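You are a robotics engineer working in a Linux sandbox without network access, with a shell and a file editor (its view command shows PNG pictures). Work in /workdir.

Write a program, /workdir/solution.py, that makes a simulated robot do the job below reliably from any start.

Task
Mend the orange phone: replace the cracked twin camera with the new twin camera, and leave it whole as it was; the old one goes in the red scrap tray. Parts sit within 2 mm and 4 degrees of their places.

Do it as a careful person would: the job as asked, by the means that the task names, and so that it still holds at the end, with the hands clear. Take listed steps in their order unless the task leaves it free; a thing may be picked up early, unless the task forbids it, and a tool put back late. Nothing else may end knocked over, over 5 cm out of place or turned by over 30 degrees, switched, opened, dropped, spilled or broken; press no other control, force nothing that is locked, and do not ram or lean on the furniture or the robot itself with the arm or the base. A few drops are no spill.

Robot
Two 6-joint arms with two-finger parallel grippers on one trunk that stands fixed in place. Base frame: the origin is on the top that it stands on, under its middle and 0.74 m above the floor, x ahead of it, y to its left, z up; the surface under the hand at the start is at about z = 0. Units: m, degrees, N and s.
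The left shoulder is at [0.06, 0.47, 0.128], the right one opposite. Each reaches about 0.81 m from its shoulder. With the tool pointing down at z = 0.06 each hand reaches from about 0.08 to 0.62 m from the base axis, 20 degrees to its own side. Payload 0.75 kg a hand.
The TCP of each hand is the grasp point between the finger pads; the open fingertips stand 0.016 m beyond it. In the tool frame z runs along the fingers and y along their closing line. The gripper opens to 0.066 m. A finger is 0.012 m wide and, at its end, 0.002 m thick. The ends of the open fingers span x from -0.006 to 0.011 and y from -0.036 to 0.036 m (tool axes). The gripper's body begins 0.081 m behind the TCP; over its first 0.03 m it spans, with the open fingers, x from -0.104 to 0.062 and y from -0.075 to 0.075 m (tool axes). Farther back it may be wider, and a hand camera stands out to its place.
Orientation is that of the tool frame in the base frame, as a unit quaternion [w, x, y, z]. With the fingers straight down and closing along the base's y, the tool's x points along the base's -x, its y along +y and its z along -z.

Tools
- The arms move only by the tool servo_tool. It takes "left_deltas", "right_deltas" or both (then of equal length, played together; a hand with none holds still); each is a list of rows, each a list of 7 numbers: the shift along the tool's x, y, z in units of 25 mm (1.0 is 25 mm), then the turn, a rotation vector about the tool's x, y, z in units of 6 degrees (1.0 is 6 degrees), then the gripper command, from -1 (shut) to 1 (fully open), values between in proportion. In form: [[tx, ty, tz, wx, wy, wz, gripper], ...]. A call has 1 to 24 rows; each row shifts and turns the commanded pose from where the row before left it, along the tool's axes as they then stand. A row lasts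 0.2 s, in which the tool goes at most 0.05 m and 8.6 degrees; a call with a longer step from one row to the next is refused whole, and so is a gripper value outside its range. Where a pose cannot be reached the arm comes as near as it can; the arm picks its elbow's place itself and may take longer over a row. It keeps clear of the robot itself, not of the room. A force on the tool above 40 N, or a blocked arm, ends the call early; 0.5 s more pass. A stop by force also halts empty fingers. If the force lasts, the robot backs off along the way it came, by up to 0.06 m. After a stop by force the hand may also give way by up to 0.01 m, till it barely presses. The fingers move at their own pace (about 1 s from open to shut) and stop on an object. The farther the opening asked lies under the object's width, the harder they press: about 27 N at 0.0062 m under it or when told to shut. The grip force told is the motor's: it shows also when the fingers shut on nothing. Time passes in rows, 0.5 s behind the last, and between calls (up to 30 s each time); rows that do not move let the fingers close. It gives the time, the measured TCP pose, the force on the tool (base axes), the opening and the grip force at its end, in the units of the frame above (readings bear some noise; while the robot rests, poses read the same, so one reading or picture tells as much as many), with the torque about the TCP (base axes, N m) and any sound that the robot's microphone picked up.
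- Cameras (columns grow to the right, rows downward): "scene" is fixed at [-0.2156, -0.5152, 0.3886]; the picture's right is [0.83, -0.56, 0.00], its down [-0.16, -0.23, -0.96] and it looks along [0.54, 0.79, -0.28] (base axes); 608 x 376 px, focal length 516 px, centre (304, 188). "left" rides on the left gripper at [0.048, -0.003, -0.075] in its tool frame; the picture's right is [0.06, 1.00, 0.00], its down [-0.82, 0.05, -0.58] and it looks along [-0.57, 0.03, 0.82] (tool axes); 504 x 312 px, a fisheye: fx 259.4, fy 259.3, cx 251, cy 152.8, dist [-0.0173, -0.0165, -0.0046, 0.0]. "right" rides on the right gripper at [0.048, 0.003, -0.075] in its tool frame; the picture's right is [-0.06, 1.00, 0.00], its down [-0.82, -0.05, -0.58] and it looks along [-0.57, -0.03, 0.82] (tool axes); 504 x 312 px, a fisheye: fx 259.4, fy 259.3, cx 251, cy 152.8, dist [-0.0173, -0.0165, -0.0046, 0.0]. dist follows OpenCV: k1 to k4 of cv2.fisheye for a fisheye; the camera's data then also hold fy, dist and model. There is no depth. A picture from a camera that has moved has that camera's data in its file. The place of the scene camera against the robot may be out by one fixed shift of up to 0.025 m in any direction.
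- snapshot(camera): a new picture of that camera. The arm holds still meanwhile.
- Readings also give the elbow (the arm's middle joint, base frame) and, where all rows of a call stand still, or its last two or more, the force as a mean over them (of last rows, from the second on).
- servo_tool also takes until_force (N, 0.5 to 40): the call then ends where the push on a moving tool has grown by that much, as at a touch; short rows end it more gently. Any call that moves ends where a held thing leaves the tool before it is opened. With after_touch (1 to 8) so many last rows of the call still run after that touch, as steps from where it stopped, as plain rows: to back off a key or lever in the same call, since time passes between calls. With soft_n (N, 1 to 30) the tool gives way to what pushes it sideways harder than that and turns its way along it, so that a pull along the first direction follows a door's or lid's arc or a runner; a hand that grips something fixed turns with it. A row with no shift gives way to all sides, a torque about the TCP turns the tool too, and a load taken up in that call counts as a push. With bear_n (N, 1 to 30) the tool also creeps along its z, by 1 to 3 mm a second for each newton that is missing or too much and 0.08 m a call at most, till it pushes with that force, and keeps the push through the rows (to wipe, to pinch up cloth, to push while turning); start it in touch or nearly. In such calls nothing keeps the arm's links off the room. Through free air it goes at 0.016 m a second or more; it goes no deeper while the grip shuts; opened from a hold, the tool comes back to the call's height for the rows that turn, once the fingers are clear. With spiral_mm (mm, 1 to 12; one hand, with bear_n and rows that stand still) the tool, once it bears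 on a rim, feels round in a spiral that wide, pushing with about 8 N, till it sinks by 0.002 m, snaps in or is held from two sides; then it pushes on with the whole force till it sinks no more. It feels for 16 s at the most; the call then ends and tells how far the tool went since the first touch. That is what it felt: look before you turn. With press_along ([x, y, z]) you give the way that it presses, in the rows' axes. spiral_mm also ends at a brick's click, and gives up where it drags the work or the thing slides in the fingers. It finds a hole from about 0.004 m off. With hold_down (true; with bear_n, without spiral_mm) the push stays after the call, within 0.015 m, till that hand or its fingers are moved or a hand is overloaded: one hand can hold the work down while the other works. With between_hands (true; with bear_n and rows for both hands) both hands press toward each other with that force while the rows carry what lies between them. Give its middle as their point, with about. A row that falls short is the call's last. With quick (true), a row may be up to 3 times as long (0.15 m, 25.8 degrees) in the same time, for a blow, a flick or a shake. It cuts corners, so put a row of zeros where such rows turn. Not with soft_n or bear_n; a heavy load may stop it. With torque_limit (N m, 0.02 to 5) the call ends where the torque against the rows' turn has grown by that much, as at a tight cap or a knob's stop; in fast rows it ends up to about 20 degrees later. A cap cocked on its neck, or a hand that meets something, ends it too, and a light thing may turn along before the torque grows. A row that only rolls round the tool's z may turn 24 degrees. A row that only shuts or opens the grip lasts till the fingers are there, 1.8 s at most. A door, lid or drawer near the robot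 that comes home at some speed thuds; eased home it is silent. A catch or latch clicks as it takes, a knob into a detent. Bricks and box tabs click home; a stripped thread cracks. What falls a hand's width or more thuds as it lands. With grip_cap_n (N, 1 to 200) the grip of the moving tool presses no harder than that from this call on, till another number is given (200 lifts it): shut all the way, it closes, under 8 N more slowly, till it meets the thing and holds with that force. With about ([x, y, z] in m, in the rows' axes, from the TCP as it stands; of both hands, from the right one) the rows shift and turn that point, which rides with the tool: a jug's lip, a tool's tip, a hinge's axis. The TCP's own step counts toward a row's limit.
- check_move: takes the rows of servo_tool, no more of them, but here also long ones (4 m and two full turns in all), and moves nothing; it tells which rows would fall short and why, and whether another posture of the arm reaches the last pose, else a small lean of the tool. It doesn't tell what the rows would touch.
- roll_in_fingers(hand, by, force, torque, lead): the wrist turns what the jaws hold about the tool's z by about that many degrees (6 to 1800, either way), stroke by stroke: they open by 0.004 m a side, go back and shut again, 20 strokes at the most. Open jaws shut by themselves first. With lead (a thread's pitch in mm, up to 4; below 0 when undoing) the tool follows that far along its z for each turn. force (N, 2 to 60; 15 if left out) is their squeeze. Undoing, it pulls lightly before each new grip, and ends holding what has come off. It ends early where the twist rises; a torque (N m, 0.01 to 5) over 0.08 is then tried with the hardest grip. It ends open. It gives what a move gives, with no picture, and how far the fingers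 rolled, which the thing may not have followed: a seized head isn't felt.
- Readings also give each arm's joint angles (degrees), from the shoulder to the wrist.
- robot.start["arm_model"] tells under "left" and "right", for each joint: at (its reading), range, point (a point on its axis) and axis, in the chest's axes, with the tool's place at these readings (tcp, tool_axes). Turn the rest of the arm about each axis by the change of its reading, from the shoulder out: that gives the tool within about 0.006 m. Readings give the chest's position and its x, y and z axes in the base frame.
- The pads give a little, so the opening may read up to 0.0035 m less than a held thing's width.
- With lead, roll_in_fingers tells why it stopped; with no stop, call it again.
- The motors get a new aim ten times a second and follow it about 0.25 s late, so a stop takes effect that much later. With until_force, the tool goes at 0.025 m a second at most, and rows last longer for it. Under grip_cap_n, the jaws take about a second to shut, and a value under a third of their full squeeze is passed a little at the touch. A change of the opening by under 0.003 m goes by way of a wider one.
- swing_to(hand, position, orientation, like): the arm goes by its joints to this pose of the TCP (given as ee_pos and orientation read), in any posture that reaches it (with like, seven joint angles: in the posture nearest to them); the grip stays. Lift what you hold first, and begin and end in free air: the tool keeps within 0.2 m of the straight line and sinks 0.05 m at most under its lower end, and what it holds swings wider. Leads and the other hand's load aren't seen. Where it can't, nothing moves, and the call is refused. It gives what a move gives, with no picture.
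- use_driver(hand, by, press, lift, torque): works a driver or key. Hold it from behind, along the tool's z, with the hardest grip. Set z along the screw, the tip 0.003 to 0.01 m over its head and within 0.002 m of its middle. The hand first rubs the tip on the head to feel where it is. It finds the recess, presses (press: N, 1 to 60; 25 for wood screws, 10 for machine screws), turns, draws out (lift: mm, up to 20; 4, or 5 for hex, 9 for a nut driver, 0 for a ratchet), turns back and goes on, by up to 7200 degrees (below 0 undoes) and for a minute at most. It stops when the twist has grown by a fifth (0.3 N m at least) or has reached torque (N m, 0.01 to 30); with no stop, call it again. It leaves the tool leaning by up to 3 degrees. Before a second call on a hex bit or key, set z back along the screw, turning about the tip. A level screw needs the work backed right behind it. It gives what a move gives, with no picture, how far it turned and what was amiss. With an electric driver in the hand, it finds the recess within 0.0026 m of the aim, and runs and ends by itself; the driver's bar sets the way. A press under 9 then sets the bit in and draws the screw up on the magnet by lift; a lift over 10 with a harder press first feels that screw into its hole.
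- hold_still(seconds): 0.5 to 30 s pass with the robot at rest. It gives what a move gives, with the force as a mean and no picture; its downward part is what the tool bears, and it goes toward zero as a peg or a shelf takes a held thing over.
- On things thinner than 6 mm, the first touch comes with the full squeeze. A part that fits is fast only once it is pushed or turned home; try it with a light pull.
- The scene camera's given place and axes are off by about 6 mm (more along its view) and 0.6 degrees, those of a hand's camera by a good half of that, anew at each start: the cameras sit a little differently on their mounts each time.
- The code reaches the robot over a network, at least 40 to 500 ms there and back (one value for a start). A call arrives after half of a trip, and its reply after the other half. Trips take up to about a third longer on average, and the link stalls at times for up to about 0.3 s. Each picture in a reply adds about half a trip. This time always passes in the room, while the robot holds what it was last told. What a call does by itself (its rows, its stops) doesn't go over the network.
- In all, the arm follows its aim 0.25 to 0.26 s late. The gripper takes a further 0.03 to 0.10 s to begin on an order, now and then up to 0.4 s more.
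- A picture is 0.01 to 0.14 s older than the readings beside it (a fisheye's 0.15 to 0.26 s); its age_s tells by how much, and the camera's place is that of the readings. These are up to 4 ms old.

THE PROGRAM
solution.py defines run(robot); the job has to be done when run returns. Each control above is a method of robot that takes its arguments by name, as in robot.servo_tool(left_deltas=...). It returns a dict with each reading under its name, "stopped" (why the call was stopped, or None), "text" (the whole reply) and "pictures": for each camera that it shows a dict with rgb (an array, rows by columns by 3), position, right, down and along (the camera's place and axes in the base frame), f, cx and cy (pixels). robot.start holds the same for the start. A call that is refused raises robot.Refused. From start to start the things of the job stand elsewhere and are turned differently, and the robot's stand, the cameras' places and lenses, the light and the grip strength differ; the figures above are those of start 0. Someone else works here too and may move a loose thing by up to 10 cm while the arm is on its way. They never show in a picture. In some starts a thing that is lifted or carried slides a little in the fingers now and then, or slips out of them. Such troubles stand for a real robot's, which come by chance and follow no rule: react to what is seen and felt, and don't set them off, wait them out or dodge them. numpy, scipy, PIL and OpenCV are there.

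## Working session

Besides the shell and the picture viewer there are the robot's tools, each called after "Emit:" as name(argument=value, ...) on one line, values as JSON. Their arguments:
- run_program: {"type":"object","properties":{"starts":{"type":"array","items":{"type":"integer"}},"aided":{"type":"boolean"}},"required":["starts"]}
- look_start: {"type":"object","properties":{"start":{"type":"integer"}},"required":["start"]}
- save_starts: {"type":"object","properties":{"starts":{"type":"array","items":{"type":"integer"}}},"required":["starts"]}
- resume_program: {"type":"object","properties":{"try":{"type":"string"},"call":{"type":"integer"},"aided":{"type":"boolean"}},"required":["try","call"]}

Start 0 reads:
time_s: 0.0
left_ee_pos: [0.336, 0.2501, 0.2675]
left_orientation: [-0.004, 0.0, 1.0, 0.004]
left_wrist_force: [-0.3, -0.2, -0.3]
left_torque: [-0.06, 0.0, 0.05]
left_width: 0.0658
left_finger_force: 0.1
left_joint angles: [38.6, -0.4, 0.0, 83.0, -0.1, 98.0, 38.5]
left_elbow: [0.105, 0.4346, 0.4282]
right_ee_pos: [0.3488, -0.0616, 0.2161]
right_orientation: [-0.004, -0.001, 1.0, -0.006]
right_wrist_force: [0.3, -0.6, -0.3]
right_torque: [0.07, -0.03, -0.01]
right_width: 0.066
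right_finger_force: 0.1
right_joint angles: [54.7, 32.3, 0.0, 45.0, 0.0, 103.6, 54.6]
right_elbow: [0.1832, -0.2966, 0.3519]
chest position: [0.0, 0.0001, 0.128]
chest axes: [[1.0, 0.0, 0.0], [0.0, 1.0, 0.0], [0.0, 0.0, 1.0]]
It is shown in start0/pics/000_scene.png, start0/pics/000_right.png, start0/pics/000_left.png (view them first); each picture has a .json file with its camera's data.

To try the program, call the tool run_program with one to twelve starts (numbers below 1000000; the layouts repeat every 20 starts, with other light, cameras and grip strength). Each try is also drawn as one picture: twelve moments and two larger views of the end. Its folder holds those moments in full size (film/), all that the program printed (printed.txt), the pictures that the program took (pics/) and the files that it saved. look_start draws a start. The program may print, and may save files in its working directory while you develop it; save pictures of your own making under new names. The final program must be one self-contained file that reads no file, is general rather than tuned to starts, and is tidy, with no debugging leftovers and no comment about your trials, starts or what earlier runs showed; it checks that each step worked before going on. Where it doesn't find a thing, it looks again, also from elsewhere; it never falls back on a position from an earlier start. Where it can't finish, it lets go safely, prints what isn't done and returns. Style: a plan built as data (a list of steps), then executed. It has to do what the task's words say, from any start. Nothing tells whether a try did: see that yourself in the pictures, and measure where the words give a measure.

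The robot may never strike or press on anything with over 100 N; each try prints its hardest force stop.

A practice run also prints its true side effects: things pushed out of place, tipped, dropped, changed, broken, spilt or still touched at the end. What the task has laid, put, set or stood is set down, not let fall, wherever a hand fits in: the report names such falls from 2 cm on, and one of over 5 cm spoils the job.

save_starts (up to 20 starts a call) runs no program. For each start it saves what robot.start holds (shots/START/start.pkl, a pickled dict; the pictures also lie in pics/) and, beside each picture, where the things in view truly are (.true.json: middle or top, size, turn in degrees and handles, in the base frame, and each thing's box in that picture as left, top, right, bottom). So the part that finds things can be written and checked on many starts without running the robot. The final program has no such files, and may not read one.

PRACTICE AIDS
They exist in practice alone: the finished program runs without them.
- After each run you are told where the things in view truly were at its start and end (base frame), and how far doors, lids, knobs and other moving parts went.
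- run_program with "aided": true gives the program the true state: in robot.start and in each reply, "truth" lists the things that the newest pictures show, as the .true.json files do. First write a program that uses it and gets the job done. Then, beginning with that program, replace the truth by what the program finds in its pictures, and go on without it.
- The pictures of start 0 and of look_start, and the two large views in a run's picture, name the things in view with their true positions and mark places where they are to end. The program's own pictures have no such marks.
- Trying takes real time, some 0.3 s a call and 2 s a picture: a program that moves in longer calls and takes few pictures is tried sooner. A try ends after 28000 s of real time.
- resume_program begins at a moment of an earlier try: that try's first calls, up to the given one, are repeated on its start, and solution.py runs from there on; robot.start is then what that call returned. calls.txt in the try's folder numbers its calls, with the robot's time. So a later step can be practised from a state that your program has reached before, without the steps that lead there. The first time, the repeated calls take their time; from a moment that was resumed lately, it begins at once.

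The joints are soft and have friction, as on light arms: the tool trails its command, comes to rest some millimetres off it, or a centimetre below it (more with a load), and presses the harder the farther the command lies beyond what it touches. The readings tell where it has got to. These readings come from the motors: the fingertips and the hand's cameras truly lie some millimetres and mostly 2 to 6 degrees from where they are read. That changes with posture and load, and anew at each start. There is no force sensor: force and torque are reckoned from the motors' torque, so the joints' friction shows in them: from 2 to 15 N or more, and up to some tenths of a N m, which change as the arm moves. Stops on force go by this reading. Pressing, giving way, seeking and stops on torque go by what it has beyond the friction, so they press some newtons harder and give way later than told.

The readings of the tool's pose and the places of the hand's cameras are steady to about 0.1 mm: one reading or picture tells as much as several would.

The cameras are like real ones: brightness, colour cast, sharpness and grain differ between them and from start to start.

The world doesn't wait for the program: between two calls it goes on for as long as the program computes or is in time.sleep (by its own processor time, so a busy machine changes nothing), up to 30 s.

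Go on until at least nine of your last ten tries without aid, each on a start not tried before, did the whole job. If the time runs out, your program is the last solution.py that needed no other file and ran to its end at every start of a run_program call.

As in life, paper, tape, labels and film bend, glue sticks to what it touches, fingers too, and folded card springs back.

```bash
cd /workdir; ls -laR . | head -50; for f in start0/pics/*.json; do echo $f; cat $f; echo; done; nproc; free -g; python3 -c "import cv2, scipy, numpy; print(cv2.__version__, scipy.__version__, numpy.__version__)"
```

```text
.:
total 16
drwxr-xr-x  4 agent agent 4096 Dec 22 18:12 .
drwxr-xr-x 22 root  root  4096 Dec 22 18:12 ..
drwxr-xr-x  2 agent agent 4096 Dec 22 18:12 pics
drwxr-xr-x  3 agent agent 4096 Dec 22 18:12 start0

./pics:
total 8
drwxr-xr-x 2 agent agent 4096 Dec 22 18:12 .
drwxr-xr-x 4 agent agent 4096 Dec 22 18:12 ..

./start0:
total 12
drwxr-xr-x 3 agent agent 4096 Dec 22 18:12 .
drwxr-xr-x 4 agent agent 4096 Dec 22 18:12 ..
drwxr-xr-x 2 agent agent 4096 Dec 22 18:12 pics

./start0/pics:
total 756
drwxr-xr-x 2 agent agent   4096 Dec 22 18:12 .
drwxr-xr-x 3 agent agent   4096 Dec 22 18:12 ..
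-rw-r--r-- 1 agent agent    271 Jan  1  1970 000_left.json
-rw-r--r-- 1 agent agent 208950 Jan  1  1970 000_left.png
-rw-r--r-- 1 agent agent    274 Jan  1  1970 000_right.json
-rw-r--r-- 1 agent agent 232392 Jan  1  1970 000_right.png
-rw-r--r-- 1 agent agent    200 Jan  1  1970 000_scene.json
-rw-r--r-- 1 agent agent 306610 Jan  1  1970 000_scene.png
start0/pics/000_left.json
{"position": [0.2885, 0.2468, 0.3421], "right": [-0.0596, 0.9982, 0.009], "down": [0.821, 0.0438, 0.5693], "along": [0.5678, 0.0413, -0.8221], "f": 259.4, "cx": 251.0, "cy": 152.8, "fy": 259.3, "dist": [-0.0173, -0.0165, -0.0046, 0.0], "model": "fisheye", "age_s": 0.202}
start0/pics/000_right.json
{"position": [0.3015, -0.0589, 0.2905], "right": [0.0571, 0.9983, -0.0112], "down": [0.822, -0.0407, 0.568], "along": [0.5666, -0.0416, -0.8229], "f": 259.4, "cx": 251.0, "cy": 152.8, "fy": 259.3, "dist": [-0.0173, -0.0165, -0.0046, 0.0], "model": "fisheye", "age_s": 0.192}
start0/pics/000_scene.json
{"position": [-0.2156, -0.5152, 0.3886], "right": [0.8265, -0.5629, 0.0], "down": [-0.1566, -0.2299, -0.9605], "along": [0.5407, 0.7939, -0.2782], "f": 516.5, "cx": 304.0, "cy": 188.0, "age_s": 0.106}
2
               total        used        free      shared  buff/cache   available
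Mem:               3           0           3           0           0           3
Swap:              0           0           0
4.12.0 1.16.1 2.3.5
```

View /workdir/start0/pics/000_scene.png

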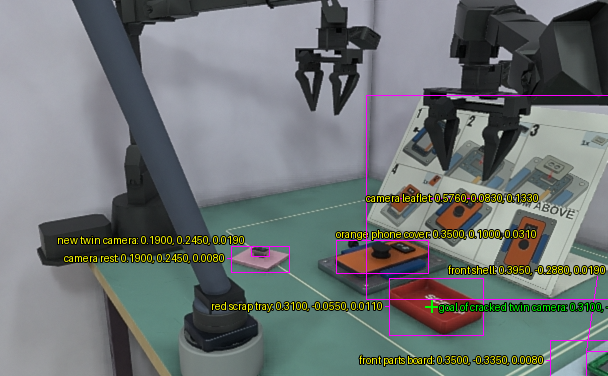

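View /workdir/start0/pics/000_right.png

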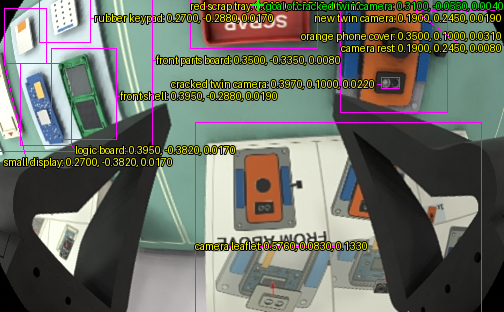

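View /workdir/start0/pics/000_left.png

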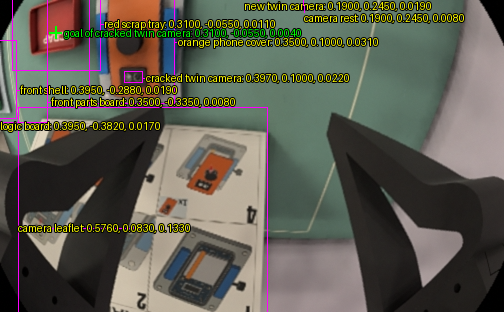

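Emit:
save_starts(starts=[0,1,2,3,4,5,6,7,8,9,10,11,12,13,14,15,16,17,18,19])

```text
shots/0: start.pkl, pics/000_scene.true.json, pics/000_right.true.json, pics/000_left.true.json
shots/1: start.pkl, pics/000_scene.true.json, pics/000_right.true.json, pics/000_left.true.json
shots/2: start.pkl, pics/000_scene.true.json, pics/000_right.true.json, pics/000_left.true.json
shots/3: start.pkl, pics/000_scene.true.json, pics/000_right.true.json, pics/000_left.true.json
shots/4: start.pkl, pics/000_scene.true.json, pics/000_right.true.json, pics/000_left.true.json
shots/5: start.pkl, pics/000_scene.true.json, pics/000_right.true.json, pics/000_left.true.json
shots/6: start.pkl, pics/000_scene.true.json, pics/000_right.true.json, pics/000_left.true.json
shots/7: start.pkl, pics/000_scene.true.json, pics/000_right.true.json, pics/000_left.true.json
shots/8: start.pkl, pics/000_scene.true.json, pics/000_right.true.json, pics/000_left.true.json
shots/9: start.pkl, pics/000_scene.true.json, pics/000_right.true.json, pics/000_left.true.json
shots/10: start.pkl, pics/000_scene.true.json, pics/000_right.true.json, pics/000_left.true.json
shots/11: start.pkl, pics/000_scene.true.json, pics/000_right.true.json, pics/000_left.true.json
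shots/12: start.pkl, pics/000_scene.true.json, pics/000_right.true.json, pics/000_left.true.json
shots/13: start.pkl, pics/000_scene.true.json, pics/000_right.true.json, pics/000_left.true.json
shots/14: start.pkl, pics/000_scene.true.json, pics/000_right.true.json, pics/000_left.true.json
shots/15: start.pkl, pics/000_scene.true.json, pics/000_right.true.json, pics/000_left.true.json
shots/16: start.pkl, pics/000_scene.true.json, pics/000_right.true.json, pics/000_left.true.json
shots/17: start.pkl, pics/000_scene.true.json, pics/000_right.true.json, pics/000_left.true.json
shots/18: start.pkl, pics/000_scene.true.json, pics/000_right.true.json, pics/000_left.true.json
shots/19: start.pkl, pics/000_scene.true.json, pics/000_right.true.json, pics/000_left.true.json
```

```bash
cd /workdir; ls -R shots/0; cat shots/0/pics/*.true.json; python3 -c "
import pickle
s=pickle.load(open('shots/0/start.pkl','rb'))
for k,v in s.items():
    if k=='pictures':
        for c,p in v.items(): print(c,{kk:(vv if kk!='rgb' else vv.shape) for kk,vv in p.items()})
    else: print(k,':',v)
"
```

```text
shots/0:
pics
start.pkl

shots/0/pics:
000_left.json
000_left.png
000_left.true.json
000_right.json
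000_right.png
000_right.true.json
000_scene.json
000_scene.png
000_scene.true.json
{"time_s": 0.0, "things": [{"name": "new twin camera", "centre": [0.19, 0.245, 0.019], "size": [0.03, 0.016, 0.008], "yaw": -65.0, "tilt": 0, "foot_top_z": [0.015, 0.023], "box": [244, -82, 273, -64]}, {"name": "orange phone cover", "centre": [0.35, 0.1, 0.031], "size": [0.074, 0.156, 0.018], "yaw": -90.0, "tilt": 0, "foot_top_z": [0.023, 0.04], "box": [89, -24, 174, 103]}, {"name": "cracked twin camera", "centre": [0.397, 0.1, 0.022], "size": [0.03, 0.016, 0.008], "yaw": -90.0, "tilt": 0, "foot_top_z": [0.018, 0.026], "box": [124, 71, 142, 82]}, {"name": "scrap", "top": [0.31, -0.055, 0.004], "size": [0.104, 0.079], "yaw": -90.0}, {"name": "red scrap tray", "centre": [0.31, -0.055, 0.011], "size": [0.11, 0.085, 0.022], "yaw": -90.0, "tilt": 0, "foot_top_z": [0.0, 0.022], "box": [12, -22, 100, 70]}, {"name": "camera leaflet", "centre": [0.576, 0.083, 0.133], "size": [0.42, 0.193, 0.265], "yaw": -89.0, "tilt": 0, "foot_top_z": [0.0, 0.265], "box": [18, 107, 267, 344]}, {"name": "camera rest", "centre": [0.19, 0.245, 0.008], "size": [0.08, 0.07, 0.015], "yaw": -65.0, "tilt": 0, "foot_top_z": [0.0, 0.015], "box": [212, -97, 300, -38]}, {"name": "front shell", "centre": [0.395, -0.288, 0.019], "size": [0.054, 0.126, 0.008], "yaw": -90.0, "tilt": 0, "foot_top_z": [0.015, 0.024], "box": [-24, 40, 16, 118]}, {"name": "rubber keypad", "centre": [0.27, -0.288, 0.017], "size": [0.044, 0.046, 0.003], "yaw": -90.0, "tilt": 0, "foot_top_z": [0.015, 0.018]}, {"name": "front parts board", "centre": [0.35, -0.335, 0.008], "size": [0.19, 0.24, 0.015], "yaw": -90.0, "tilt": 0, "foot_top_z": [0.0, 0.015], "box": [-25, -19, 47, 122]}, {"name": "logic board", "centre": [0.395, -0.382, 0.017], "size": [0.049, 0.121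, 0.005], "yaw": -90.0, "tilt": 0, "foot_top_z": [0.015, 0.02], "box": [-24, 79, -11, 113]}, {"name": "small display", "centre": [0.27, -0.382, 0.017], "size": [0.04, 0.05, 0.003], "yaw": -90.0, "tilt": 0, "foot_top_z": [0.015, 0.018]}]}{"time_s": 0.0, "things": [{"name": "new twin camera", "centre": [0.19, 0.245, 0.019], "size": [0.03, 0.016, 0.008], "yaw": -65.0, "tilt": 0, "foot_top_z": [0.015, 0.023], "box": [449, -60, 483, -22]}, {"name": "orange phone cover", "centre": [0.35, 0.1, 0.031], "size": [0.074, 0.156, 0.018], "yaw": -90.0, "tilt": 0, "foot_top_z": [0.023, 0.04], "box": [340, -35, 447, 112]}, {"name": "cracked twin camera", "centre": [0.397, 0.1, 0.022], "size": [0.03, 0.016, 0.008], "yaw": -90.0, "tilt": 0, "foot_top_z": [0.018, 0.026], "box": [381, 77, 399, 88]}, {"name": "scrap", "top": [0.31, -0.055, 0.004], "size": [0.104, 0.079], "yaw": -90.0}, {"name": "red scrap tray", "centre": [0.31, -0.055, 0.011], "size": [0.11, 0.085, 0.022], "yaw": -90.0, "tilt": 0, "foot_top_z": [0.0, 0.022], "box": [190, -36, 317, 48]}, {"name": "camera leaflet", "centre": [0.576, 0.083, 0.133], "size": [0.42, 0.193, 0.265], "yaw": -89.0, "tilt": 0, "foot_top_z": [0.0, 0.265], "box": [195, 122, 481, 375]}, {"name": "camera rest", "centre": [0.19, 0.245, 0.008], "size": [0.08, 0.07, 0.015], "yaw": -65.0, "tilt": 0, "foot_top_z": [0.0, 0.015], "box": [414, -86, 499, 10]}, {"name": "front shell", "centre": [0.395, -0.288, 0.019], "size": [0.054, 0.126, 0.008], "yaw": -90.0, "tilt": 0, "foot_top_z": [0.015, 0.024], "box": [51, 48, 116, 139]}, {"name": "rubber keypad", "centre": [0.27, -0.288, 0.017], "size": [0.044, 0.046, 0.003], "yaw": -90.0, "tilt": 0, "foot_top_z": [0.015, 0.018], "box": [39, -14, 90, 42]}, {"name": "front parts board", "centre": [0.35, -0.335, 0.008], "size":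 [0.19, 0.24, 0.015], "yaw": -90.0, "tilt": 0, "foot_top_z": [0.0, 0.015], "box": [-12, -44, 152, 151]}, {"name": "logic board", "centre": [0.395, -0.382, 0.017], "size": [0.049, 0.121, 0.005], "yaw": -90.0, "tilt": 0, "foot_top_z": [0.015, 0.02], "box": [20, 63, 71, 145]}, {"name": "small display", "centre": [0.27, -0.382, 0.017], "size": [0.04, 0.05, 0.003], "yaw": -90.0, "tilt": 0, "foot_top_z": [0.015, 0.018], "box": [4, 8, 46, 63]}]}{"time_s": 0.0, "things": [{"name": "new twin camera", "centre": [0.19, 0.245, 0.019], "size": [0.03, 0.016, 0.008], "yaw": -65.0, "tilt": 0, "foot_top_z": [0.015, 0.023], "box": [251, 246, 269, 256]}, {"name": "orange phone cover", "centre": [0.35, 0.1, 0.031], "size": [0.074, 0.156, 0.018], "yaw": -90.0, "tilt": 0, "foot_top_z": [0.023, 0.04], "box": [336, 240, 428, 273]}, {"name": "cracked twin camera", "centre": [0.397, 0.1, 0.022], "size": [0.03, 0.016, 0.008], "yaw": -90.0, "tilt": 0, "foot_top_z": [0.018, 0.026]}, {"name": "scrap", "top": [0.31, -0.055, 0.004], "size": [0.104, 0.079], "yaw": -90.0}, {"name": "red scrap tray", "centre": [0.31, -0.055, 0.011], "size": [0.11, 0.085, 0.022], "yaw": -90.0, "tilt": 0, "foot_top_z": [0.0, 0.022], "box": [389, 278, 483, 335]}, {"name": "camera leaflet", "centre": [0.576, 0.083, 0.133], "size": [0.42, 0.193, 0.265], "yaw": -89.0, "tilt": 0, "foot_top_z": [0.0, 0.265], "box": [366, 95, 608, 299]}, {"name": "camera rest", "centre": [0.19, 0.245, 0.008], "size": [0.08, 0.07, 0.015], "yaw": -65.0, "tilt": 0, "foot_top_z": [0.0, 0.015], "box": [231, 246, 289, 272]}, {"name": "front shell", "centre": [0.395, -0.288, 0.019], "size": [0.054, 0.126, 0.008], "yaw": -90.0, "tilt": 0, "foot_top_z": [0.015, 0.024], "box": [586, 351, 608, 376]}, {"name": "rubber keypad", "centre": [0.27, -0.288, 0.017],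 "size": [0.044, 0.046, 0.003], "yaw": -90.0, "tilt": 0, "foot_top_z": [0.015, 0.018]}, {"name": "front parts board", "centre": [0.35, -0.335, 0.008], "size": [0.19, 0.24, 0.015], "yaw": -90.0, "tilt": 0, "foot_top_z": [0.0, 0.015], "box": [550, 340, 608, 376]}, {"name": "logic board", "centre": [0.395, -0.382, 0.017], "size": [0.049, 0.121, 0.005], "yaw": -90.0, "tilt": 0, "foot_top_z": [0.015, 0.02]}, {"name": "small display", "centre": [0.27, -0.382, 0.017], "size": [0.04, 0.05, 0.003], "yaw": -90.0, "tilt": 0, "foot_top_z": [0.015, 0.018]}]}stopped : None
text : time_s: 0.0
left_ee_pos: [0.336, 0.2501, 0.2675]
left_orientation: [-0.004, 0.0, 1.0, 0.004]
left_wrist_force: [-0.3, -0.2, -0.3]
left_torque: [-0.06, 0.0, 0.05]
left_width: 0.0658
left_finger_force: 0.1
left_joint angles: [38.6, -0.4, 0.0, 83.0, -0.1, 98.0, 38.5]
left_elbow: [0.105, 0.4346, 0.4282]
right_ee_pos: [0.3488, -0.0616, 0.2161]
right_orientation: [-0.004, -0.001, 1.0, -0.006]
right_wrist_force: [0.3, -0.6, -0.3]
right_torque: [0.07, -0.03, -0.01]
right_width: 0.066
right_finger_force: 0.1
right_joint angles: [54.7, 32.3, 0.0, 45.0, 0.0, 103.6, 54.6]
right_elbow: [0.1832, -0.2966, 0.3519]
chest position: [0.0, 0.0001, 0.128]
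chest axes: [[1.0, 0.0, 0.0], [0.0, 1.0, 0.0], [0.0, 0.0, 1.0]]
time_s : 0.0
left_ee_pos : [0.336, 0.2501, 0.2675]
left_orientation : [-0.004, 0.0, 1.0, 0.004]
left_wrist_force : [-0.3, -0.2, -0.3]
left_torque : [-0.06, 0.0, 0.05]
left_width : 0.0658
left_finger_force : 0.1
left_joint angles : [38.6, -0.4, 0.0, 83.0, -0.1, 98.0, 38.5]
left_elbow : [0.105, 0.4346, 0.4282]
right_ee_pos : [0.3488, -0.0616, 0.2161]
right_orientation : [-0.004, -0.001, 1.0, -0.006]
right_wrist_force : [0.3, -0.6, -0.3]
right_torque : [0.07, -0.03, -0.01]
right_width : 0.066
right_finger_force : 0.1
right_joint angles : [54.7, 32.3, 0.0, 45.0, 0.0, 103.6, 54.6]
right_elbow : [0.1832, -0.2966, 0.3519]
chest position : [0.0, 0.0001, 0.128]
chest axes : [[1.0, 0.0, 0.0], [0.0, 1.0, 0.0], [0.0, 0.0, 1.0]]
scene {'position': array([-0.2156, -0.5152,  0.3886]), 'right': array([ 0.8265, -0.5629,  0.    ]), 'down': array([-0.1566, -0.2299, -0.9605]), 'along': array([ 0.5407,  0.7939, -0.2782]), 'f': 516.5, 'cx': 304.0, 'cy': 188.0, 'age_s': 0.106, 'rgb': (376, 608, 3)}
right {'position': array([ 0.3015, -0.0589,  0.2905]), 'right': array([ 0.0571,  0.9983, -0.0112]), 'down': array([ 0.822 , -0.0407,  0.568 ]), 'along': array([ 0.5666, -0.0416, -0.8229]), 'f': 259.4, 'cx': 251.0, 'cy': 152.8, 'fy': 259.3, 'dist': array([-0.0173, -0.0165, -0.0046,  0.    ]), 'model': 'fisheye', 'age_s': 0.192, 'rgb': (312, 504, 3)}
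left {'position': array([0.2885, 0.2468, 0.3421]), 'right': array([-0.0596,  0.9982,  0.009 ]), 'down': array([0.821 , 0.0438, 0.5693]), 'along': array([ 0.5678,  0.0413, -0.8221]), 'f': 259.4, 'cx': 251.0, 'cy': 152.8, 'fy': 259.3, 'dist': array([-0.0173, -0.0165, -0.0046,  0.    ]), 'model': 'fisheye', 'age_s': 0.202, 'rgb': (312, 504, 3)}
arm_model : {'left': {'at': [38.58, -0.41, 0.0, 82.97, -0.08, 98.03, 38.49], 'range': [[-175.0, 175.0], [-104.0, 70.0], [0.0, 0.0], [2.0, 178.0], [-175.0, 175.0], [-105.0, 126.0], [-175.0, 175.0]], 'point': [[0.06, 0.47, -0.048], [0.06, 0.47, 0.0], [0.06, 0.47, 0.0], [0.1049, 0.4342, 0.3005], [0.2599, 0.3105, 0.3264], [0.3374, 0.2487, 0.3393], [0.3366, 0.2495, 0.2346]], 'axis': [[0.0, 0.0, -1.0], [0.6236, 0.7817, 0.0], [0.0, 0.0, 0.0], [0.6236, 0.7817, 0.0], [-0.7751, 0.6184, -0.1295], [0.6235, 0.7818, 0.0013], [0.0072, -0.0074, 0.9999]], 'slides': [False, False, False, False, False, False, False], 'tcp': [0.336, 0.2502, 0.1396], 'tool_axes': [[-1.0, 0.0006, 0.0064], [0.0006, 1.0, 0.0074], [-0.0064, 0.0074, -1.0]]}, 'right': {'at': [54.75, 32.28, 0.0, 44.97, 0.01, 103.61, 54.57], 'range': [[-175.0, 175.0], [-104.0, 70.0], [0.0, 0.0], [2.0, 178.0], [-175.0, 175.0], [-105.0, 126.0], [-175.0, 175.0]], 'point': [[0.06, -0.47, -0.048], [0.06, -0.47, 0.0], [0.06, -0.47, 0.0], [0.1815, -0.2981, 0.2219], [0.2941, -0.1388, 0.266], [0.3504, -0.0591, 0.2881], [0.3495, -0.0604, 0.1834]], 'axis': [[0.0, 0.0, 1.0], [-0.8166, 0.5772, 0.0], [0.0, 0.0, 0.0], [-0.8166, 0.5772, 0.0], [0.563, 0.7964, 0.2208], [-0.8166, 0.5772, 0.0002], [-0.0087, -0.012, -0.9999]], 'slides': [False, False, False, False, False, False, False], 'tcp': [0.3488, -0.0615, 0.0884], 'tool_axes': [[-1.0, -0.0023, 0.008], [-0.0024, 0.9999, -0.012], [-0.0079, -0.012, -0.9999]]}}
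```

```bash
cd /workdir; mkdir -p dev; cat > dev/tab.py <<'E'
import json,glob,pickle,numpy as np
for s in range(20):
    th={}
    for c in ['scene','left','right']:
        for t in json.load(open(f'shots/{s}/pics/000_{c}.true.json'))['things']:
            th[t['name']]=t
    st=pickle.load(open(f'shots/{s}/start.pkl','rb'))
    print('---',s,st['left_ee_pos'],st['right_ee_pos'],st['pictures']['scene']['position'],st['pictures']['scene']['along'],st['pictures']['scene']['f'])
    for n,t in th.items():
        if n=='scrap':continue
        print('   ',n,t.get('centre',t.get('top')),t['size'],t['yaw'])
E
python3 dev/tab.py
python3 -c "
import cv2,numpy as np
ims=[cv2.imread(f'shots/{s}/pics/000_scene.png') for s in range(20)]
for k in range(2):
    rows=[np.hstack(ims[k*10+i*3:min(k*10+i*3+3,k*10+10)]+[np.zeros_like(ims[0])]*(max(0,i*3+3-10))) for i in range(4)]
    cv2.imwrite(f'dev/m{k}.png',np.vstack(rows))
"
```

```text
--- 0 [0.336, 0.2501, 0.2675] [0.3488, -0.0616, 0.2161] [-0.2156 -0.5152  0.3886] [ 0.5407  0.7939 -0.2782] 516.5
    new twin camera [0.19, 0.245, 0.019] [0.03, 0.016, 0.008] -65.0
    orange phone cover [0.35, 0.1, 0.031] [0.074, 0.156, 0.018] -90.0
    cracked twin camera [0.397, 0.1, 0.022] [0.03, 0.016, 0.008] -90.0
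    red scrap tray [0.31, -0.055, 0.011] [0.11, 0.085, 0.022] -90.0
    camera leaflet [0.576, 0.083, 0.133] [0.42, 0.193, 0.265] -89.0
    camera rest [0.19, 0.245, 0.008] [0.08, 0.07, 0.015] -65.0
    front shell [0.395, -0.288, 0.019] [0.054, 0.126, 0.008] -90.0
    rubber keypad [0.27, -0.288, 0.017] [0.044, 0.046, 0.003] -90.0
    front parts board [0.35, -0.335, 0.008] [0.19, 0.24, 0.015] -90.0
    logic board [0.395, -0.382, 0.017] [0.049, 0.121, 0.005] -90.0
    small display [0.27, -0.382, 0.017] [0.04, 0.05, 0.003] -90.0
--- 1 [0.293, 0.1993, 0.2825] [0.2823, -0.0665, 0.2691] [-0.2989 -0.4469  0.4659] [ 0.6215  0.6985 -0.3549] 516.5
    new twin camera [0.18, 0.142, 0.019] [0.03, 0.016, 0.008] -86.0
    orange phone cover [0.35, 0.1, 0.031] [0.074, 0.156, 0.018] -90.0
    red scrap tray [0.31, -0.055, 0.011] [0.11, 0.085, 0.022] -90.0
    camera rest [0.18, 0.142, 0.008] [0.08, 0.07, 0.015] -86.0
    camera leaflet [0.554, 0.094, 0.133] [0.42, 0.193, 0.265] -93.0
    rubber keypad [0.27, -0.288, 0.017] [0.044, 0.046, 0.003] -90.0
    front shell [0.395, -0.288, 0.019] [0.054, 0.126, 0.008] -90.0
    front parts board [0.35, -0.335, 0.008] [0.19, 0.24, 0.015] -90.0
    small display [0.27, -0.382, 0.017] [0.04, 0.05, 0.003] -90.0
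    logic board [0.395, -0.382, 0.017] [0.049, 0.121, 0.005] -90.0
--- 2 [0.2722, 0.2272, 0.3193] [0.352, -0.042, 0.2162] [-0.2001 -0.4596  0.3095] [ 0.6504  0.734  -0.1958] 516.5
    new twin camera [0.374, 0.226, 0.019] [0.03, 0.016, 0.008] -118.0
    orange phone cover [0.35, 0.1, 0.031] [0.074, 0.156, 0.018] -90.0
    cracked twin camera [0.397, 0.1, 0.022] [0.03, 0.016, 0.008] -90.0
    red scrap tray [0.31, -0.055, 0.011] [0.11, 0.085, 0.022] -90.0
    camera leaflet [0.596, 0.084, 0.133] [0.42, 0.193, 0.265] -97.0
    front shell [0.395, -0.288, 0.019] [0.054, 0.126, 0.008] -90.0
    rubber keypad [0.27, -0.288, 0.017] [0.044, 0.046, 0.003] -90.0
    camera rest [0.374, 0.226, 0.008] [0.08, 0.07, 0.015] -118.0
    front parts board [0.35, -0.335, 0.008] [0.19, 0.24, 0.015] -90.0
    logic board [0.395, -0.382, 0.017] [0.049, 0.121, 0.005] -90.0
    small display [0.27, -0.382, 0.017] [0.04, 0.05, 0.003] -90.0
--- 3 [0.334, 0.2522, 0.2476] [0.3516, -0.04, 0.2157] [-0.3224 -0.4702  0.3904] [ 0.6423  0.7196 -0.2638] 516.5
    new twin camera [0.167, 0.175, 0.019] [0.03, 0.016, 0.008] -54.0
    orange phone cover [0.35, 0.1, 0.031] [0.074, 0.156, 0.018] -90.0
    cracked twin camera [0.397, 0.1, 0.022] [0.03, 0.016, 0.008] -90.0
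    red scrap tray [0.31, -0.055, 0.011] [0.11, 0.085, 0.022] -90.0
    camera rest [0.167, 0.175, 0.008] [0.08, 0.07, 0.015] -54.0
    camera leaflet [0.61, 0.093, 0.133] [0.42, 0.193, 0.265] -92.0
    front shell [0.395, -0.288, 0.019] [0.054, 0.126, 0.008] -90.0
    rubber keypad [0.27, -0.288, 0.017] [0.044, 0.046, 0.003] -90.0
    front parts board [0.35, -0.335, 0.008] [0.19, 0.24, 0.015] -90.0
    logic board [0.395, -0.382, 0.017] [0.049, 0.121, 0.005] -90.0
    small display [0.27, -0.382, 0.017] [0.04, 0.05, 0.003] -90.0
--- 4 [0.3039, 0.2886, 0.3023] [0.3504, -0.0517, 0.2166] [-0.1836 -1.2684  0.5263] [ 0.3452  0.9055 -0.2468] 516.5
    new twin camera [0.398, 0.281, 0.019] [0.03, 0.016, 0.008] -72.0
    orange phone cover [0.35, 0.1, 0.031] [0.074, 0.156, 0.018] -90.0
    cracked twin camera [0.397, 0.1, 0.022] [0.03, 0.016, 0.008] -90.0
    red scrap tray [0.31, -0.055, 0.011] [0.11, 0.085, 0.022] -90.0
    camera leaflet [0.597, 0.087, 0.133] [0.42, 0.193, 0.265] -84.0
    front shell [0.395, -0.288, 0.019] [0.054, 0.126, 0.008] -90.0
    camera rest [0.398, 0.281, 0.008] [0.08, 0.07, 0.015] -72.0
    rubber keypad [0.27, -0.288, 0.017] [0.044, 0.046, 0.003] -90.0
    front parts board [0.35, -0.335, 0.008] [0.19, 0.24, 0.015] -90.0
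    logic board [0.395, -0.382, 0.017] [0.049, 0.121, 0.005] -90.0
    small display [0.27, -0.382, 0.017] [0.04, 0.05, 0.003] -90.0
--- 5 [0.3409, 0.2435, 0.2683] [0.3468, -0.0717, 0.217] [-0.0897 -0.5166  0.3012] [ 0.4968  0.845  -0.1978] 516.5
    new twin camera [0.369, 0.282, 0.019] [0.03, 0.016, 0.008] -71.0
    orange phone cover [0.35, 0.1, 0.031] [0.074, 0.156, 0.018] -90.0
    cracked twin camera [0.397, 0.1, 0.022] [0.03, 0.016, 0.008] -90.0
    red scrap tray [0.31, -0.055, 0.011] [0.11, 0.085, 0.022] -90.0
    camera rest [0.369, 0.282, 0.008] [0.08, 0.07, 0.015] -71.0
    camera leaflet [0.572, 0.196, 0.133] [0.42, 0.193, 0.265] -83.0
    front shell [0.395, -0.288, 0.019] [0.054, 0.126, 0.008] -90.0
    rubber keypad [0.27, -0.288, 0.017] [0.044, 0.046, 0.003] -90.0
    front parts board [0.35, -0.335, 0.008] [0.19, 0.24, 0.015] -90.0
    logic board [0.395, -0.382, 0.017] [0.049, 0.121, 0.005] -90.0
    small display [0.27, -0.382, 0.017] [0.04, 0.05, 0.003] -90.0
--- 6 [0.2886, 0.304, 0.3261] [0.3957, -0.4696, 0.2049] [-0.0566 -0.1849  1.0089] [ 0.4381  0.1499 -0.8864] 516.5
    new twin camera [0.401, 0.312, 0.019] [0.03, 0.016, 0.008] -77.0
    orange phone cover [0.35, 0.2, 0.031] [0.074, 0.156, 0.018] -90.0
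    cracked twin camera [0.397, 0.2, 0.022] [0.03, 0.016, 0.008] -90.0
    slim battery [0.27, -0.547, 0.018] [0.038, 0.056, 0.006] -90.0
    keypad phone leaflet [0.609, -0.42, 0.133] [0.42, 0.193, 0.265] -90.0
    rear parts board [0.35, -0.605, 0.008] [0.19, 0.24, 0.015] -90.0
    logic board [0.395, -0.282, 0.017] [0.049, 0.121, 0.005] -90.0
    small display [0.27, -0.282, 0.017] [0.04, 0.05, 0.003] -90.0
    front parts board [0.35, -0.235, 0.008] [0.19, 0.24, 0.015] -90.0
    front shell [0.395, -0.188, 0.019] [0.054, 0.126, 0.008] -90.0
    camera rest [0.401, 0.312, 0.008] [0.08, 0.07, 0.015] -77.0
    rubber keypad [0.27, -0.188, 0.017] [0.044, 0.046, 0.003] -90.0
    camera leaflet [0.588, 0.191, 0.133] [0.42, 0.193, 0.265] -90.0
    red scrap tray [0.31, 0.045, 0.011] [0.11, 0.085, 0.022] -90.0
--- 7 [0.4364, 0.4069, 0.2466] [0.2909, 0.0038, 0.2192] [-0.1285 -0.5546  0.2988] [ 0.3882  0.9001 -0.1977] 516.5
    new twin camera [0.192, 0.28, 0.019] [0.03, 0.016, 0.008] -109.0
    camera bracket [0.297, 0.1, 0.024] [0.062, 0.048, 0.006] -90.0
    orange phone cover [0.25, 0.1, 0.031] [0.074, 0.156, 0.018] -90.0
    cracked twin camera [0.297, 0.1, 0.022] [0.03, 0.016, 0.008] -90.0
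    red scrap tray [0.21, -0.055, 0.011] [0.11, 0.085, 0.022] -90.0
    camera leaflet [0.508, 0.179, 0.133] [0.42, 0.193, 0.265] -92.0
    front shell [0.295, -0.288, 0.019] [0.054, 0.126, 0.008] -90.0
    camera rest [0.192, 0.28, 0.008] [0.08, 0.07, 0.015] -109.0
    rubber keypad [0.17, -0.288, 0.017] [0.044, 0.046, 0.003] -90.0
    front parts board [0.25, -0.335, 0.008] [0.19, 0.24, 0.015] -90.0
    logic board [0.295, -0.382, 0.017] [0.049, 0.121, 0.005] -90.0
--- 8 [0.3558, 0.3074, 0.2188] [0.2889, -0.0221, 0.2163] [0.0218 0.1661 0.863 ] [ 0.3178 -0.1131 -0.9414] 438.2
    new twin camera [0.28, 0.216, 0.019] [0.03, 0.016, 0.008] -115.0
    orange phone cover [0.35, 0.1, 0.031] [0.074, 0.156, 0.018] -90.0
    cracked twin camera [0.397, 0.1, 0.022] [0.03, 0.016, 0.008] -90.0
    red scrap tray [0.31, -0.055, 0.011] [0.11, 0.085, 0.022] -90.0
    camera rest [0.28, 0.216, 0.008] [0.08, 0.07, 0.015] -115.0
    camera leaflet [0.596, 0.125, 0.133] [0.42, 0.193, 0.265] -86.0
    rubber keypad [0.27, -0.288, 0.017] [0.044, 0.046, 0.003] -90.0
    front shell [0.395, -0.288, 0.019] [0.054, 0.126, 0.008] -90.0
    front parts board [0.35, -0.335, 0.008] [0.19, 0.24, 0.015] -90.0
    small display [0.27, -0.382, 0.017] [0.04, 0.05, 0.003] -90.0
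    logic board [0.395, -0.382, 0.017] [0.049, 0.121, 0.005] -90.0
--- 9 [0.32, 0.2699, 0.3032] [0.3495, -0.0572, 0.2165] [-0.1541 -0.584   0.319 ] [ 0.4227  0.8843 -0.1983] 516.5
    new twin camera [0.175, 0.178, 0.019] [0.03, 0.016, 0.008] -81.0
    orange phone cover [0.35, 0.1, 0.031] [0.074, 0.156, 0.018] -90.0
    cracked twin camera [0.397, 0.1, 0.022] [0.03, 0.016, 0.008] -90.0
    red scrap tray [0.31, -0.055, 0.011] [0.11, 0.085, 0.022] -90.0
    front shell [0.395, -0.288, 0.019] [0.054, 0.126, 0.008] -90.0
    rubber keypad [0.27, -0.288, 0.017] [0.044, 0.046, 0.003] -90.0
    camera leaflet [0.574, 0.197, 0.133] [0.42, 0.193, 0.265] -89.0
    camera rest [0.175, 0.178, 0.008] [0.08, 0.07, 0.015] -81.0
    front parts board [0.35, -0.335, 0.008] [0.19, 0.24, 0.015] -90.0
    logic board [0.395, -0.382, 0.017] [0.049, 0.121, 0.005] -90.0
    small display [0.27, -0.382, 0.017] [0.04, 0.05, 0.003] -90.0
--- 10 [0.288, 0.4367, 0.3] [0.3957, -0.4697, 0.2039] [-0.6221  0.4764  0.4678] [ 0.8743 -0.3649 -0.3201] 516.5
    new twin camera [0.097, 0.201, 0.019] [0.03, 0.016, 0.008] -121.0
    orange phone cover [0.25, 0.15, 0.031] [0.074, 0.156, 0.018] -90.0
    cracked twin camera [0.297, 0.15, 0.022] [0.03, 0.016, 0.008] -90.0
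    keypad phone leaflet [0.509, -0.47, 0.133] [0.42, 0.193, 0.265] -90.0
    logic board [0.295, -0.332, 0.017] [0.049, 0.121, 0.005] -90.0
    front parts board [0.25, -0.285, 0.008] [0.19, 0.24, 0.015] -90.0
    rear parts board [0.25, -0.655, 0.008] [0.19, 0.24, 0.015] -90.0
    front shell [0.295, -0.238, 0.019] [0.054, 0.126, 0.008] -90.0
    slim battery [0.17, -0.597, 0.018] [0.038, 0.056, 0.006] -90.0
    small display [0.17, -0.332, 0.017] [0.04, 0.05, 0.003] -90.0
    rubber keypad [0.17, -0.238, 0.017] [0.044, 0.046, 0.003] -90.0
    camera leaflet [0.482, 0.162, 0.133] [0.42, 0.193, 0.265] -78.0
    camera rest [0.097, 0.201, 0.008] [0.08, 0.07, 0.015] -121.0
--- 11 [0.3009, 0.1873, 0.279] [0.3521, -0.0415, 0.2158] [-0.1191 -0.5788  0.328 ] [ 0.3999  0.8907 -0.2162] 516.5
    new twin camera [0.17, 0.119, 0.019] [0.03, 0.016, 0.008] -64.0
    orange phone cover [0.35, 0.1, 0.031] [0.074, 0.156, 0.018] -90.0
    cracked twin camera [0.397, 0.1, 0.022] [0.03, 0.016, 0.008] -90.0
    red scrap tray [0.31, -0.055, 0.011] [0.11, 0.085, 0.022] -90.0
    camera rest [0.17, 0.119, 0.008] [0.08, 0.07, 0.015] -64.0
    front shell [0.395, -0.288, 0.019] [0.054, 0.126, 0.008] -90.0
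    rubber keypad [0.27, -0.288, 0.017] [0.044, 0.046, 0.003] -90.0
    camera leaflet [0.594, 0.208, 0.133] [0.42, 0.193, 0.265] -82.0
    front parts board [0.35, -0.335, 0.008] [0.19, 0.24, 0.015] -90.0
    logic board [0.395, -0.382, 0.017] [0.049, 0.121, 0.005] -90.0
    small display [0.27, -0.382, 0.017] [0.04, 0.05, 0.003] -90.0
--- 12 [0.3638, 0.3077, 0.2417] [0.35, -0.0577, 0.2159] [-0.1403 -0.5457  0.3073] [ 0.5178  0.8327 -0.1961] 516.5
    new twin camera [0.288, 0.256, 0.019] [0.03, 0.016, 0.008] -92.0
    camera bracket [0.347, 0.1, 0.024] [0.062, 0.048, 0.006] -90.0
    orange phone cover [0.3, 0.1, 0.031] [0.074, 0.156, 0.018] -90.0
    cracked twin camera [0.347, 0.1, 0.022] [0.03, 0.016, 0.008] -90.0
    camera leaflet [0.496, 0.037, 0.133] [0.42, 0.193, 0.265] -88.0
    red scrap tray [0.26, -0.055, 0.011] [0.11, 0.085, 0.022] -90.0
    camera rest [0.288, 0.256, 0.008] [0.08, 0.07, 0.015] -92.0
    front shell [0.345, -0.288, 0.019] [0.054, 0.126, 0.008] -90.0
    rubber keypad [0.22, -0.288, 0.017] [0.044, 0.046, 0.003] -90.0
    front parts board [0.3, -0.335, 0.008] [0.19, 0.24, 0.015] -90.0
    logic board [0.345, -0.382, 0.017] [0.049, 0.121, 0.005] -90.0
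    small display [0.22, -0.382, 0.017] [0.04, 0.05, 0.003] -90.0
--- 13 [0.2948, 0.1967, 0.276] [0.3461, -0.0746, 0.2166] [ 0.1983 -0.7057  0.3961] [ 0.0816  0.9448 -0.3172] 516.5
    new twin camera [0.19, 0.145, 0.019] [0.03, 0.016, 0.008] -91.0
    orange phone cover [0.35, 0.1, 0.031] [0.074, 0.156, 0.018] -90.0
    cracked twin camera [0.397, 0.1, 0.022] [0.03, 0.016, 0.008] -90.0
    red scrap tray [0.31, -0.055, 0.011] [0.11, 0.085, 0.022] -90.0
    camera rest [0.19, 0.145, 0.008] [0.08, 0.07, 0.015] -91.0
    front shell [0.395, -0.288, 0.019] [0.054, 0.126, 0.008] -90.0
    camera leaflet [0.598, 0.034, 0.133] [0.42, 0.193, 0.265] -86.0
    rubber keypad [0.27, -0.288, 0.017] [0.044, 0.046, 0.003] -90.0
    front parts board [0.35, -0.335, 0.008] [0.19, 0.24, 0.015] -90.0
    logic board [0.395, -0.382, 0.017] [0.049, 0.121, 0.005] -90.0
    small display [0.27, -0.382, 0.017] [0.04, 0.05, 0.003] -90.0
--- 14 [0.3052, 0.3743, 0.2618] [0.3959, -0.47, 0.2043] [0.0958 0.253  1.0006] [ 0.1668 -0.108  -0.9801] 401.2
    new twin camera [0.169, 0.218, 0.019] [0.03, 0.016, 0.008] -123.0
    orange phone cover [0.35, 0.2, 0.031] [0.074, 0.156, 0.018] -90.0
    cracked twin camera [0.397, 0.2, 0.022] [0.03, 0.016, 0.008] -90.0
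    slim battery [0.27, -0.547, 0.018] [0.038, 0.056, 0.006] -90.0
    keypad phone leaflet [0.609, -0.42, 0.133] [0.42, 0.193, 0.265] -90.0
    rear parts board [0.35, -0.605, 0.008] [0.19, 0.24, 0.015] -90.0
    logic board [0.395, -0.282, 0.017] [0.049, 0.121, 0.005] -90.0
    small display [0.27, -0.282, 0.017] [0.04, 0.05, 0.003] -90.0
    front parts board [0.35, -0.235, 0.008] [0.19, 0.24, 0.015] -90.0
    camera rest [0.169, 0.218, 0.008] [0.08, 0.07, 0.015] -123.0
    front shell [0.395, -0.188, 0.019] [0.054, 0.126, 0.008] -90.0
    rubber keypad [0.27, -0.188, 0.017] [0.044, 0.046, 0.003] -90.0
    red scrap tray [0.31, 0.045, 0.011] [0.11, 0.085, 0.022] -90.0
    camera leaflet [0.604, 0.133, 0.133] [0.42, 0.193, 0.265] -87.0
--- 15 [0.3199, 0.2705, 0.3022] [0.3528, -0.0311, 0.2157] [-0.3075 -0.4269  0.4591] [ 0.6338  0.6896 -0.3503] 516.5
    new twin camera [0.187, 0.128, 0.019] [0.03, 0.016, 0.008] -54.0
    orange phone cover [0.35, 0.1, 0.031] [0.074, 0.156, 0.018] -90.0
    cracked twin camera [0.397, 0.1, 0.022] [0.03, 0.016, 0.008] -90.0
    red scrap tray [0.31, -0.055, 0.011] [0.11, 0.085, 0.022] -90.0
    camera rest [0.187, 0.128, 0.008] [0.08, 0.07, 0.015] -54.0
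    front shell [0.395, -0.288, 0.019] [0.054, 0.126, 0.008] -90.0
    rubber keypad [0.27, -0.288, 0.017] [0.044, 0.046, 0.003] -90.0
    camera leaflet [0.587, 0.19, 0.133] [0.42, 0.193, 0.265] -97.0
    front parts board [0.35, -0.335, 0.008] [0.19, 0.24, 0.015] -90.0
    logic board [0.395, -0.382, 0.017] [0.049, 0.121, 0.005] -90.0
    small display [0.27, -0.382, 0.017] [0.04, 0.05, 0.003] -90.0
--- 16 [0.3646, 0.3007, 0.2674] [0.2896, -0.0138, 0.2157] [-0.2773 -0.4381  0.2925] [ 0.6637  0.7295 -0.1653] 516.5
    new twin camera [0.253, 0.215, 0.019] [0.03, 0.016, 0.008] -72.0
    orange phone cover [0.35, 0.1, 0.031] [0.074, 0.156, 0.018] -90.0
    cracked twin camera [0.397, 0.1, 0.022] [0.03, 0.016, 0.008] -90.0
    red scrap tray [0.31, -0.055, 0.011] [0.11, 0.085, 0.022] -90.0
    camera rest [0.253, 0.215, 0.008] [0.08, 0.07, 0.015] -72.0
    rubber keypad [0.27, -0.288, 0.017] [0.044, 0.046, 0.003] -90.0
    camera leaflet [0.607, 0.13, 0.133] [0.42, 0.193, 0.265] -92.0
    front shell [0.395, -0.288, 0.019] [0.054, 0.126, 0.008] -90.0
    front parts board [0.35, -0.335, 0.008] [0.19, 0.24, 0.015] -90.0
    small display [0.27, -0.382, 0.017] [0.04, 0.05, 0.003] -90.0
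    logic board [0.395, -0.382, 0.017] [0.049, 0.121, 0.005] -90.0
--- 17 [0.3812, 0.3461, 0.2188] [0.3959, -0.4699, 0.2043] [-0.2791 -0.6621  0.4529] [ 0.6874  0.669  -0.2827] 506.5
    new twin camera [0.303, 0.275, 0.019] [0.03, 0.016, 0.008] -83.0
    orange phone cover [0.35, 0.15, 0.031] [0.074, 0.156, 0.018] -90.0
    cracked twin camera [0.397, 0.15, 0.022] [0.03, 0.016, 0.008] -90.0
    logic board [0.395, -0.332, 0.017] [0.049, 0.121, 0.005] -90.0
    keypad phone leaflet [0.609, -0.47, 0.133] [0.42, 0.193, 0.265] -90.0
    camera rest [0.303, 0.275, 0.008] [0.08, 0.07, 0.015] -83.0
    slim battery [0.27, -0.597, 0.018] [0.038, 0.056, 0.006] -90.0
    small display [0.27, -0.332, 0.017] [0.04, 0.05, 0.003] -90.0
    front parts board [0.35, -0.285, 0.008] [0.19, 0.24, 0.015] -90.0
    rear parts board [0.35, -0.655, 0.008] [0.19, 0.24, 0.015] -90.0
    front shell [0.395, -0.238, 0.019] [0.054, 0.126, 0.008] -90.0
    rubber keypad [0.27, -0.238, 0.017] [0.044, 0.046, 0.003] -90.0
    camera leaflet [0.578, 0.065, 0.133] [0.42, 0.193, 0.265] -100.0
    red scrap tray [0.31, -0.005, 0.011] [0.11, 0.085, 0.022] -90.0
--- 18 [0.2923, 0.3398, 0.2654] [0.3957, -0.4695, 0.2043] [-0.2477  0.5468  0.446 ] [ 0.7053 -0.5998 -0.3779] 516.5
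    new twin camera [0.323, 0.323, 0.019] [0.03, 0.016, 0.008] -112.0
    orange phone cover [0.35, 0.2, 0.031] [0.074, 0.156, 0.018] -90.0
    cracked twin camera [0.397, 0.2, 0.022] [0.03, 0.016, 0.008] -90.0
    slim battery [0.27, -0.547, 0.018] [0.038, 0.056, 0.006] -90.0
    keypad phone leaflet [0.609, -0.42, 0.133] [0.42, 0.193, 0.265] -90.0
    rear parts board [0.35, -0.605, 0.008] [0.19, 0.24, 0.015] -90.0
    camera rest [0.323, 0.323, 0.008] [0.08, 0.07, 0.015] -112.0
    logic board [0.395, -0.282, 0.017] [0.049, 0.121, 0.005] -90.0
    small display [0.27, -0.282, 0.017] [0.04, 0.05, 0.003] -90.0
    front parts board [0.35, -0.235, 0.008] [0.19, 0.24, 0.015] -90.0
    front shell [0.395, -0.188, 0.019] [0.054, 0.126, 0.008] -90.0
    rubber keypad [0.27, -0.188, 0.017] [0.044, 0.046, 0.003] -90.0
    red scrap tray [0.31, 0.045, 0.011] [0.11, 0.085, 0.022] -90.0
    camera leaflet [0.597, 0.118, 0.133] [0.42, 0.193, 0.265] -82.0
--- 19 [0.3506, 0.372, 0.244] [0.2896, -0.0109, 0.2155] [0.061  0.1652 0.8783] [ 0.3027 -0.0088 -0.9531] 511.8
    new twin camera [0.39, 0.288, 0.019] [0.03, 0.016, 0.008] -113.0
    orange phone cover [0.35, 0.15, 0.031] [0.074, 0.156, 0.018] -90.0
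    cracked twin camera [0.397, 0.15, 0.022] [0.03, 0.016, 0.008] -90.0
    red scrap tray [0.31, -0.005, 0.011] [0.11, 0.085, 0.022] -90.0
    camera rest [0.39, 0.288, 0.008] [0.08, 0.07, 0.015] -113.0
    rubber keypad [0.27, -0.238, 0.017] [0.044, 0.046, 0.003] -90.0
    front shell [0.395, -0.238, 0.019] [0.054, 0.126, 0.008] -90.0
    camera leaflet [0.602, 0.192, 0.133] [0.42, 0.193, 0.265] -87.0
    front parts board [0.35, -0.285, 0.008] [0.19, 0.24, 0.015] -90.0
    small display [0.27, -0.332, 0.017] [0.04, 0.05, 0.003] -90.0
    logic board [0.395, -0.332, 0.017] [0.049, 0.121, 0.005] -90.0
```

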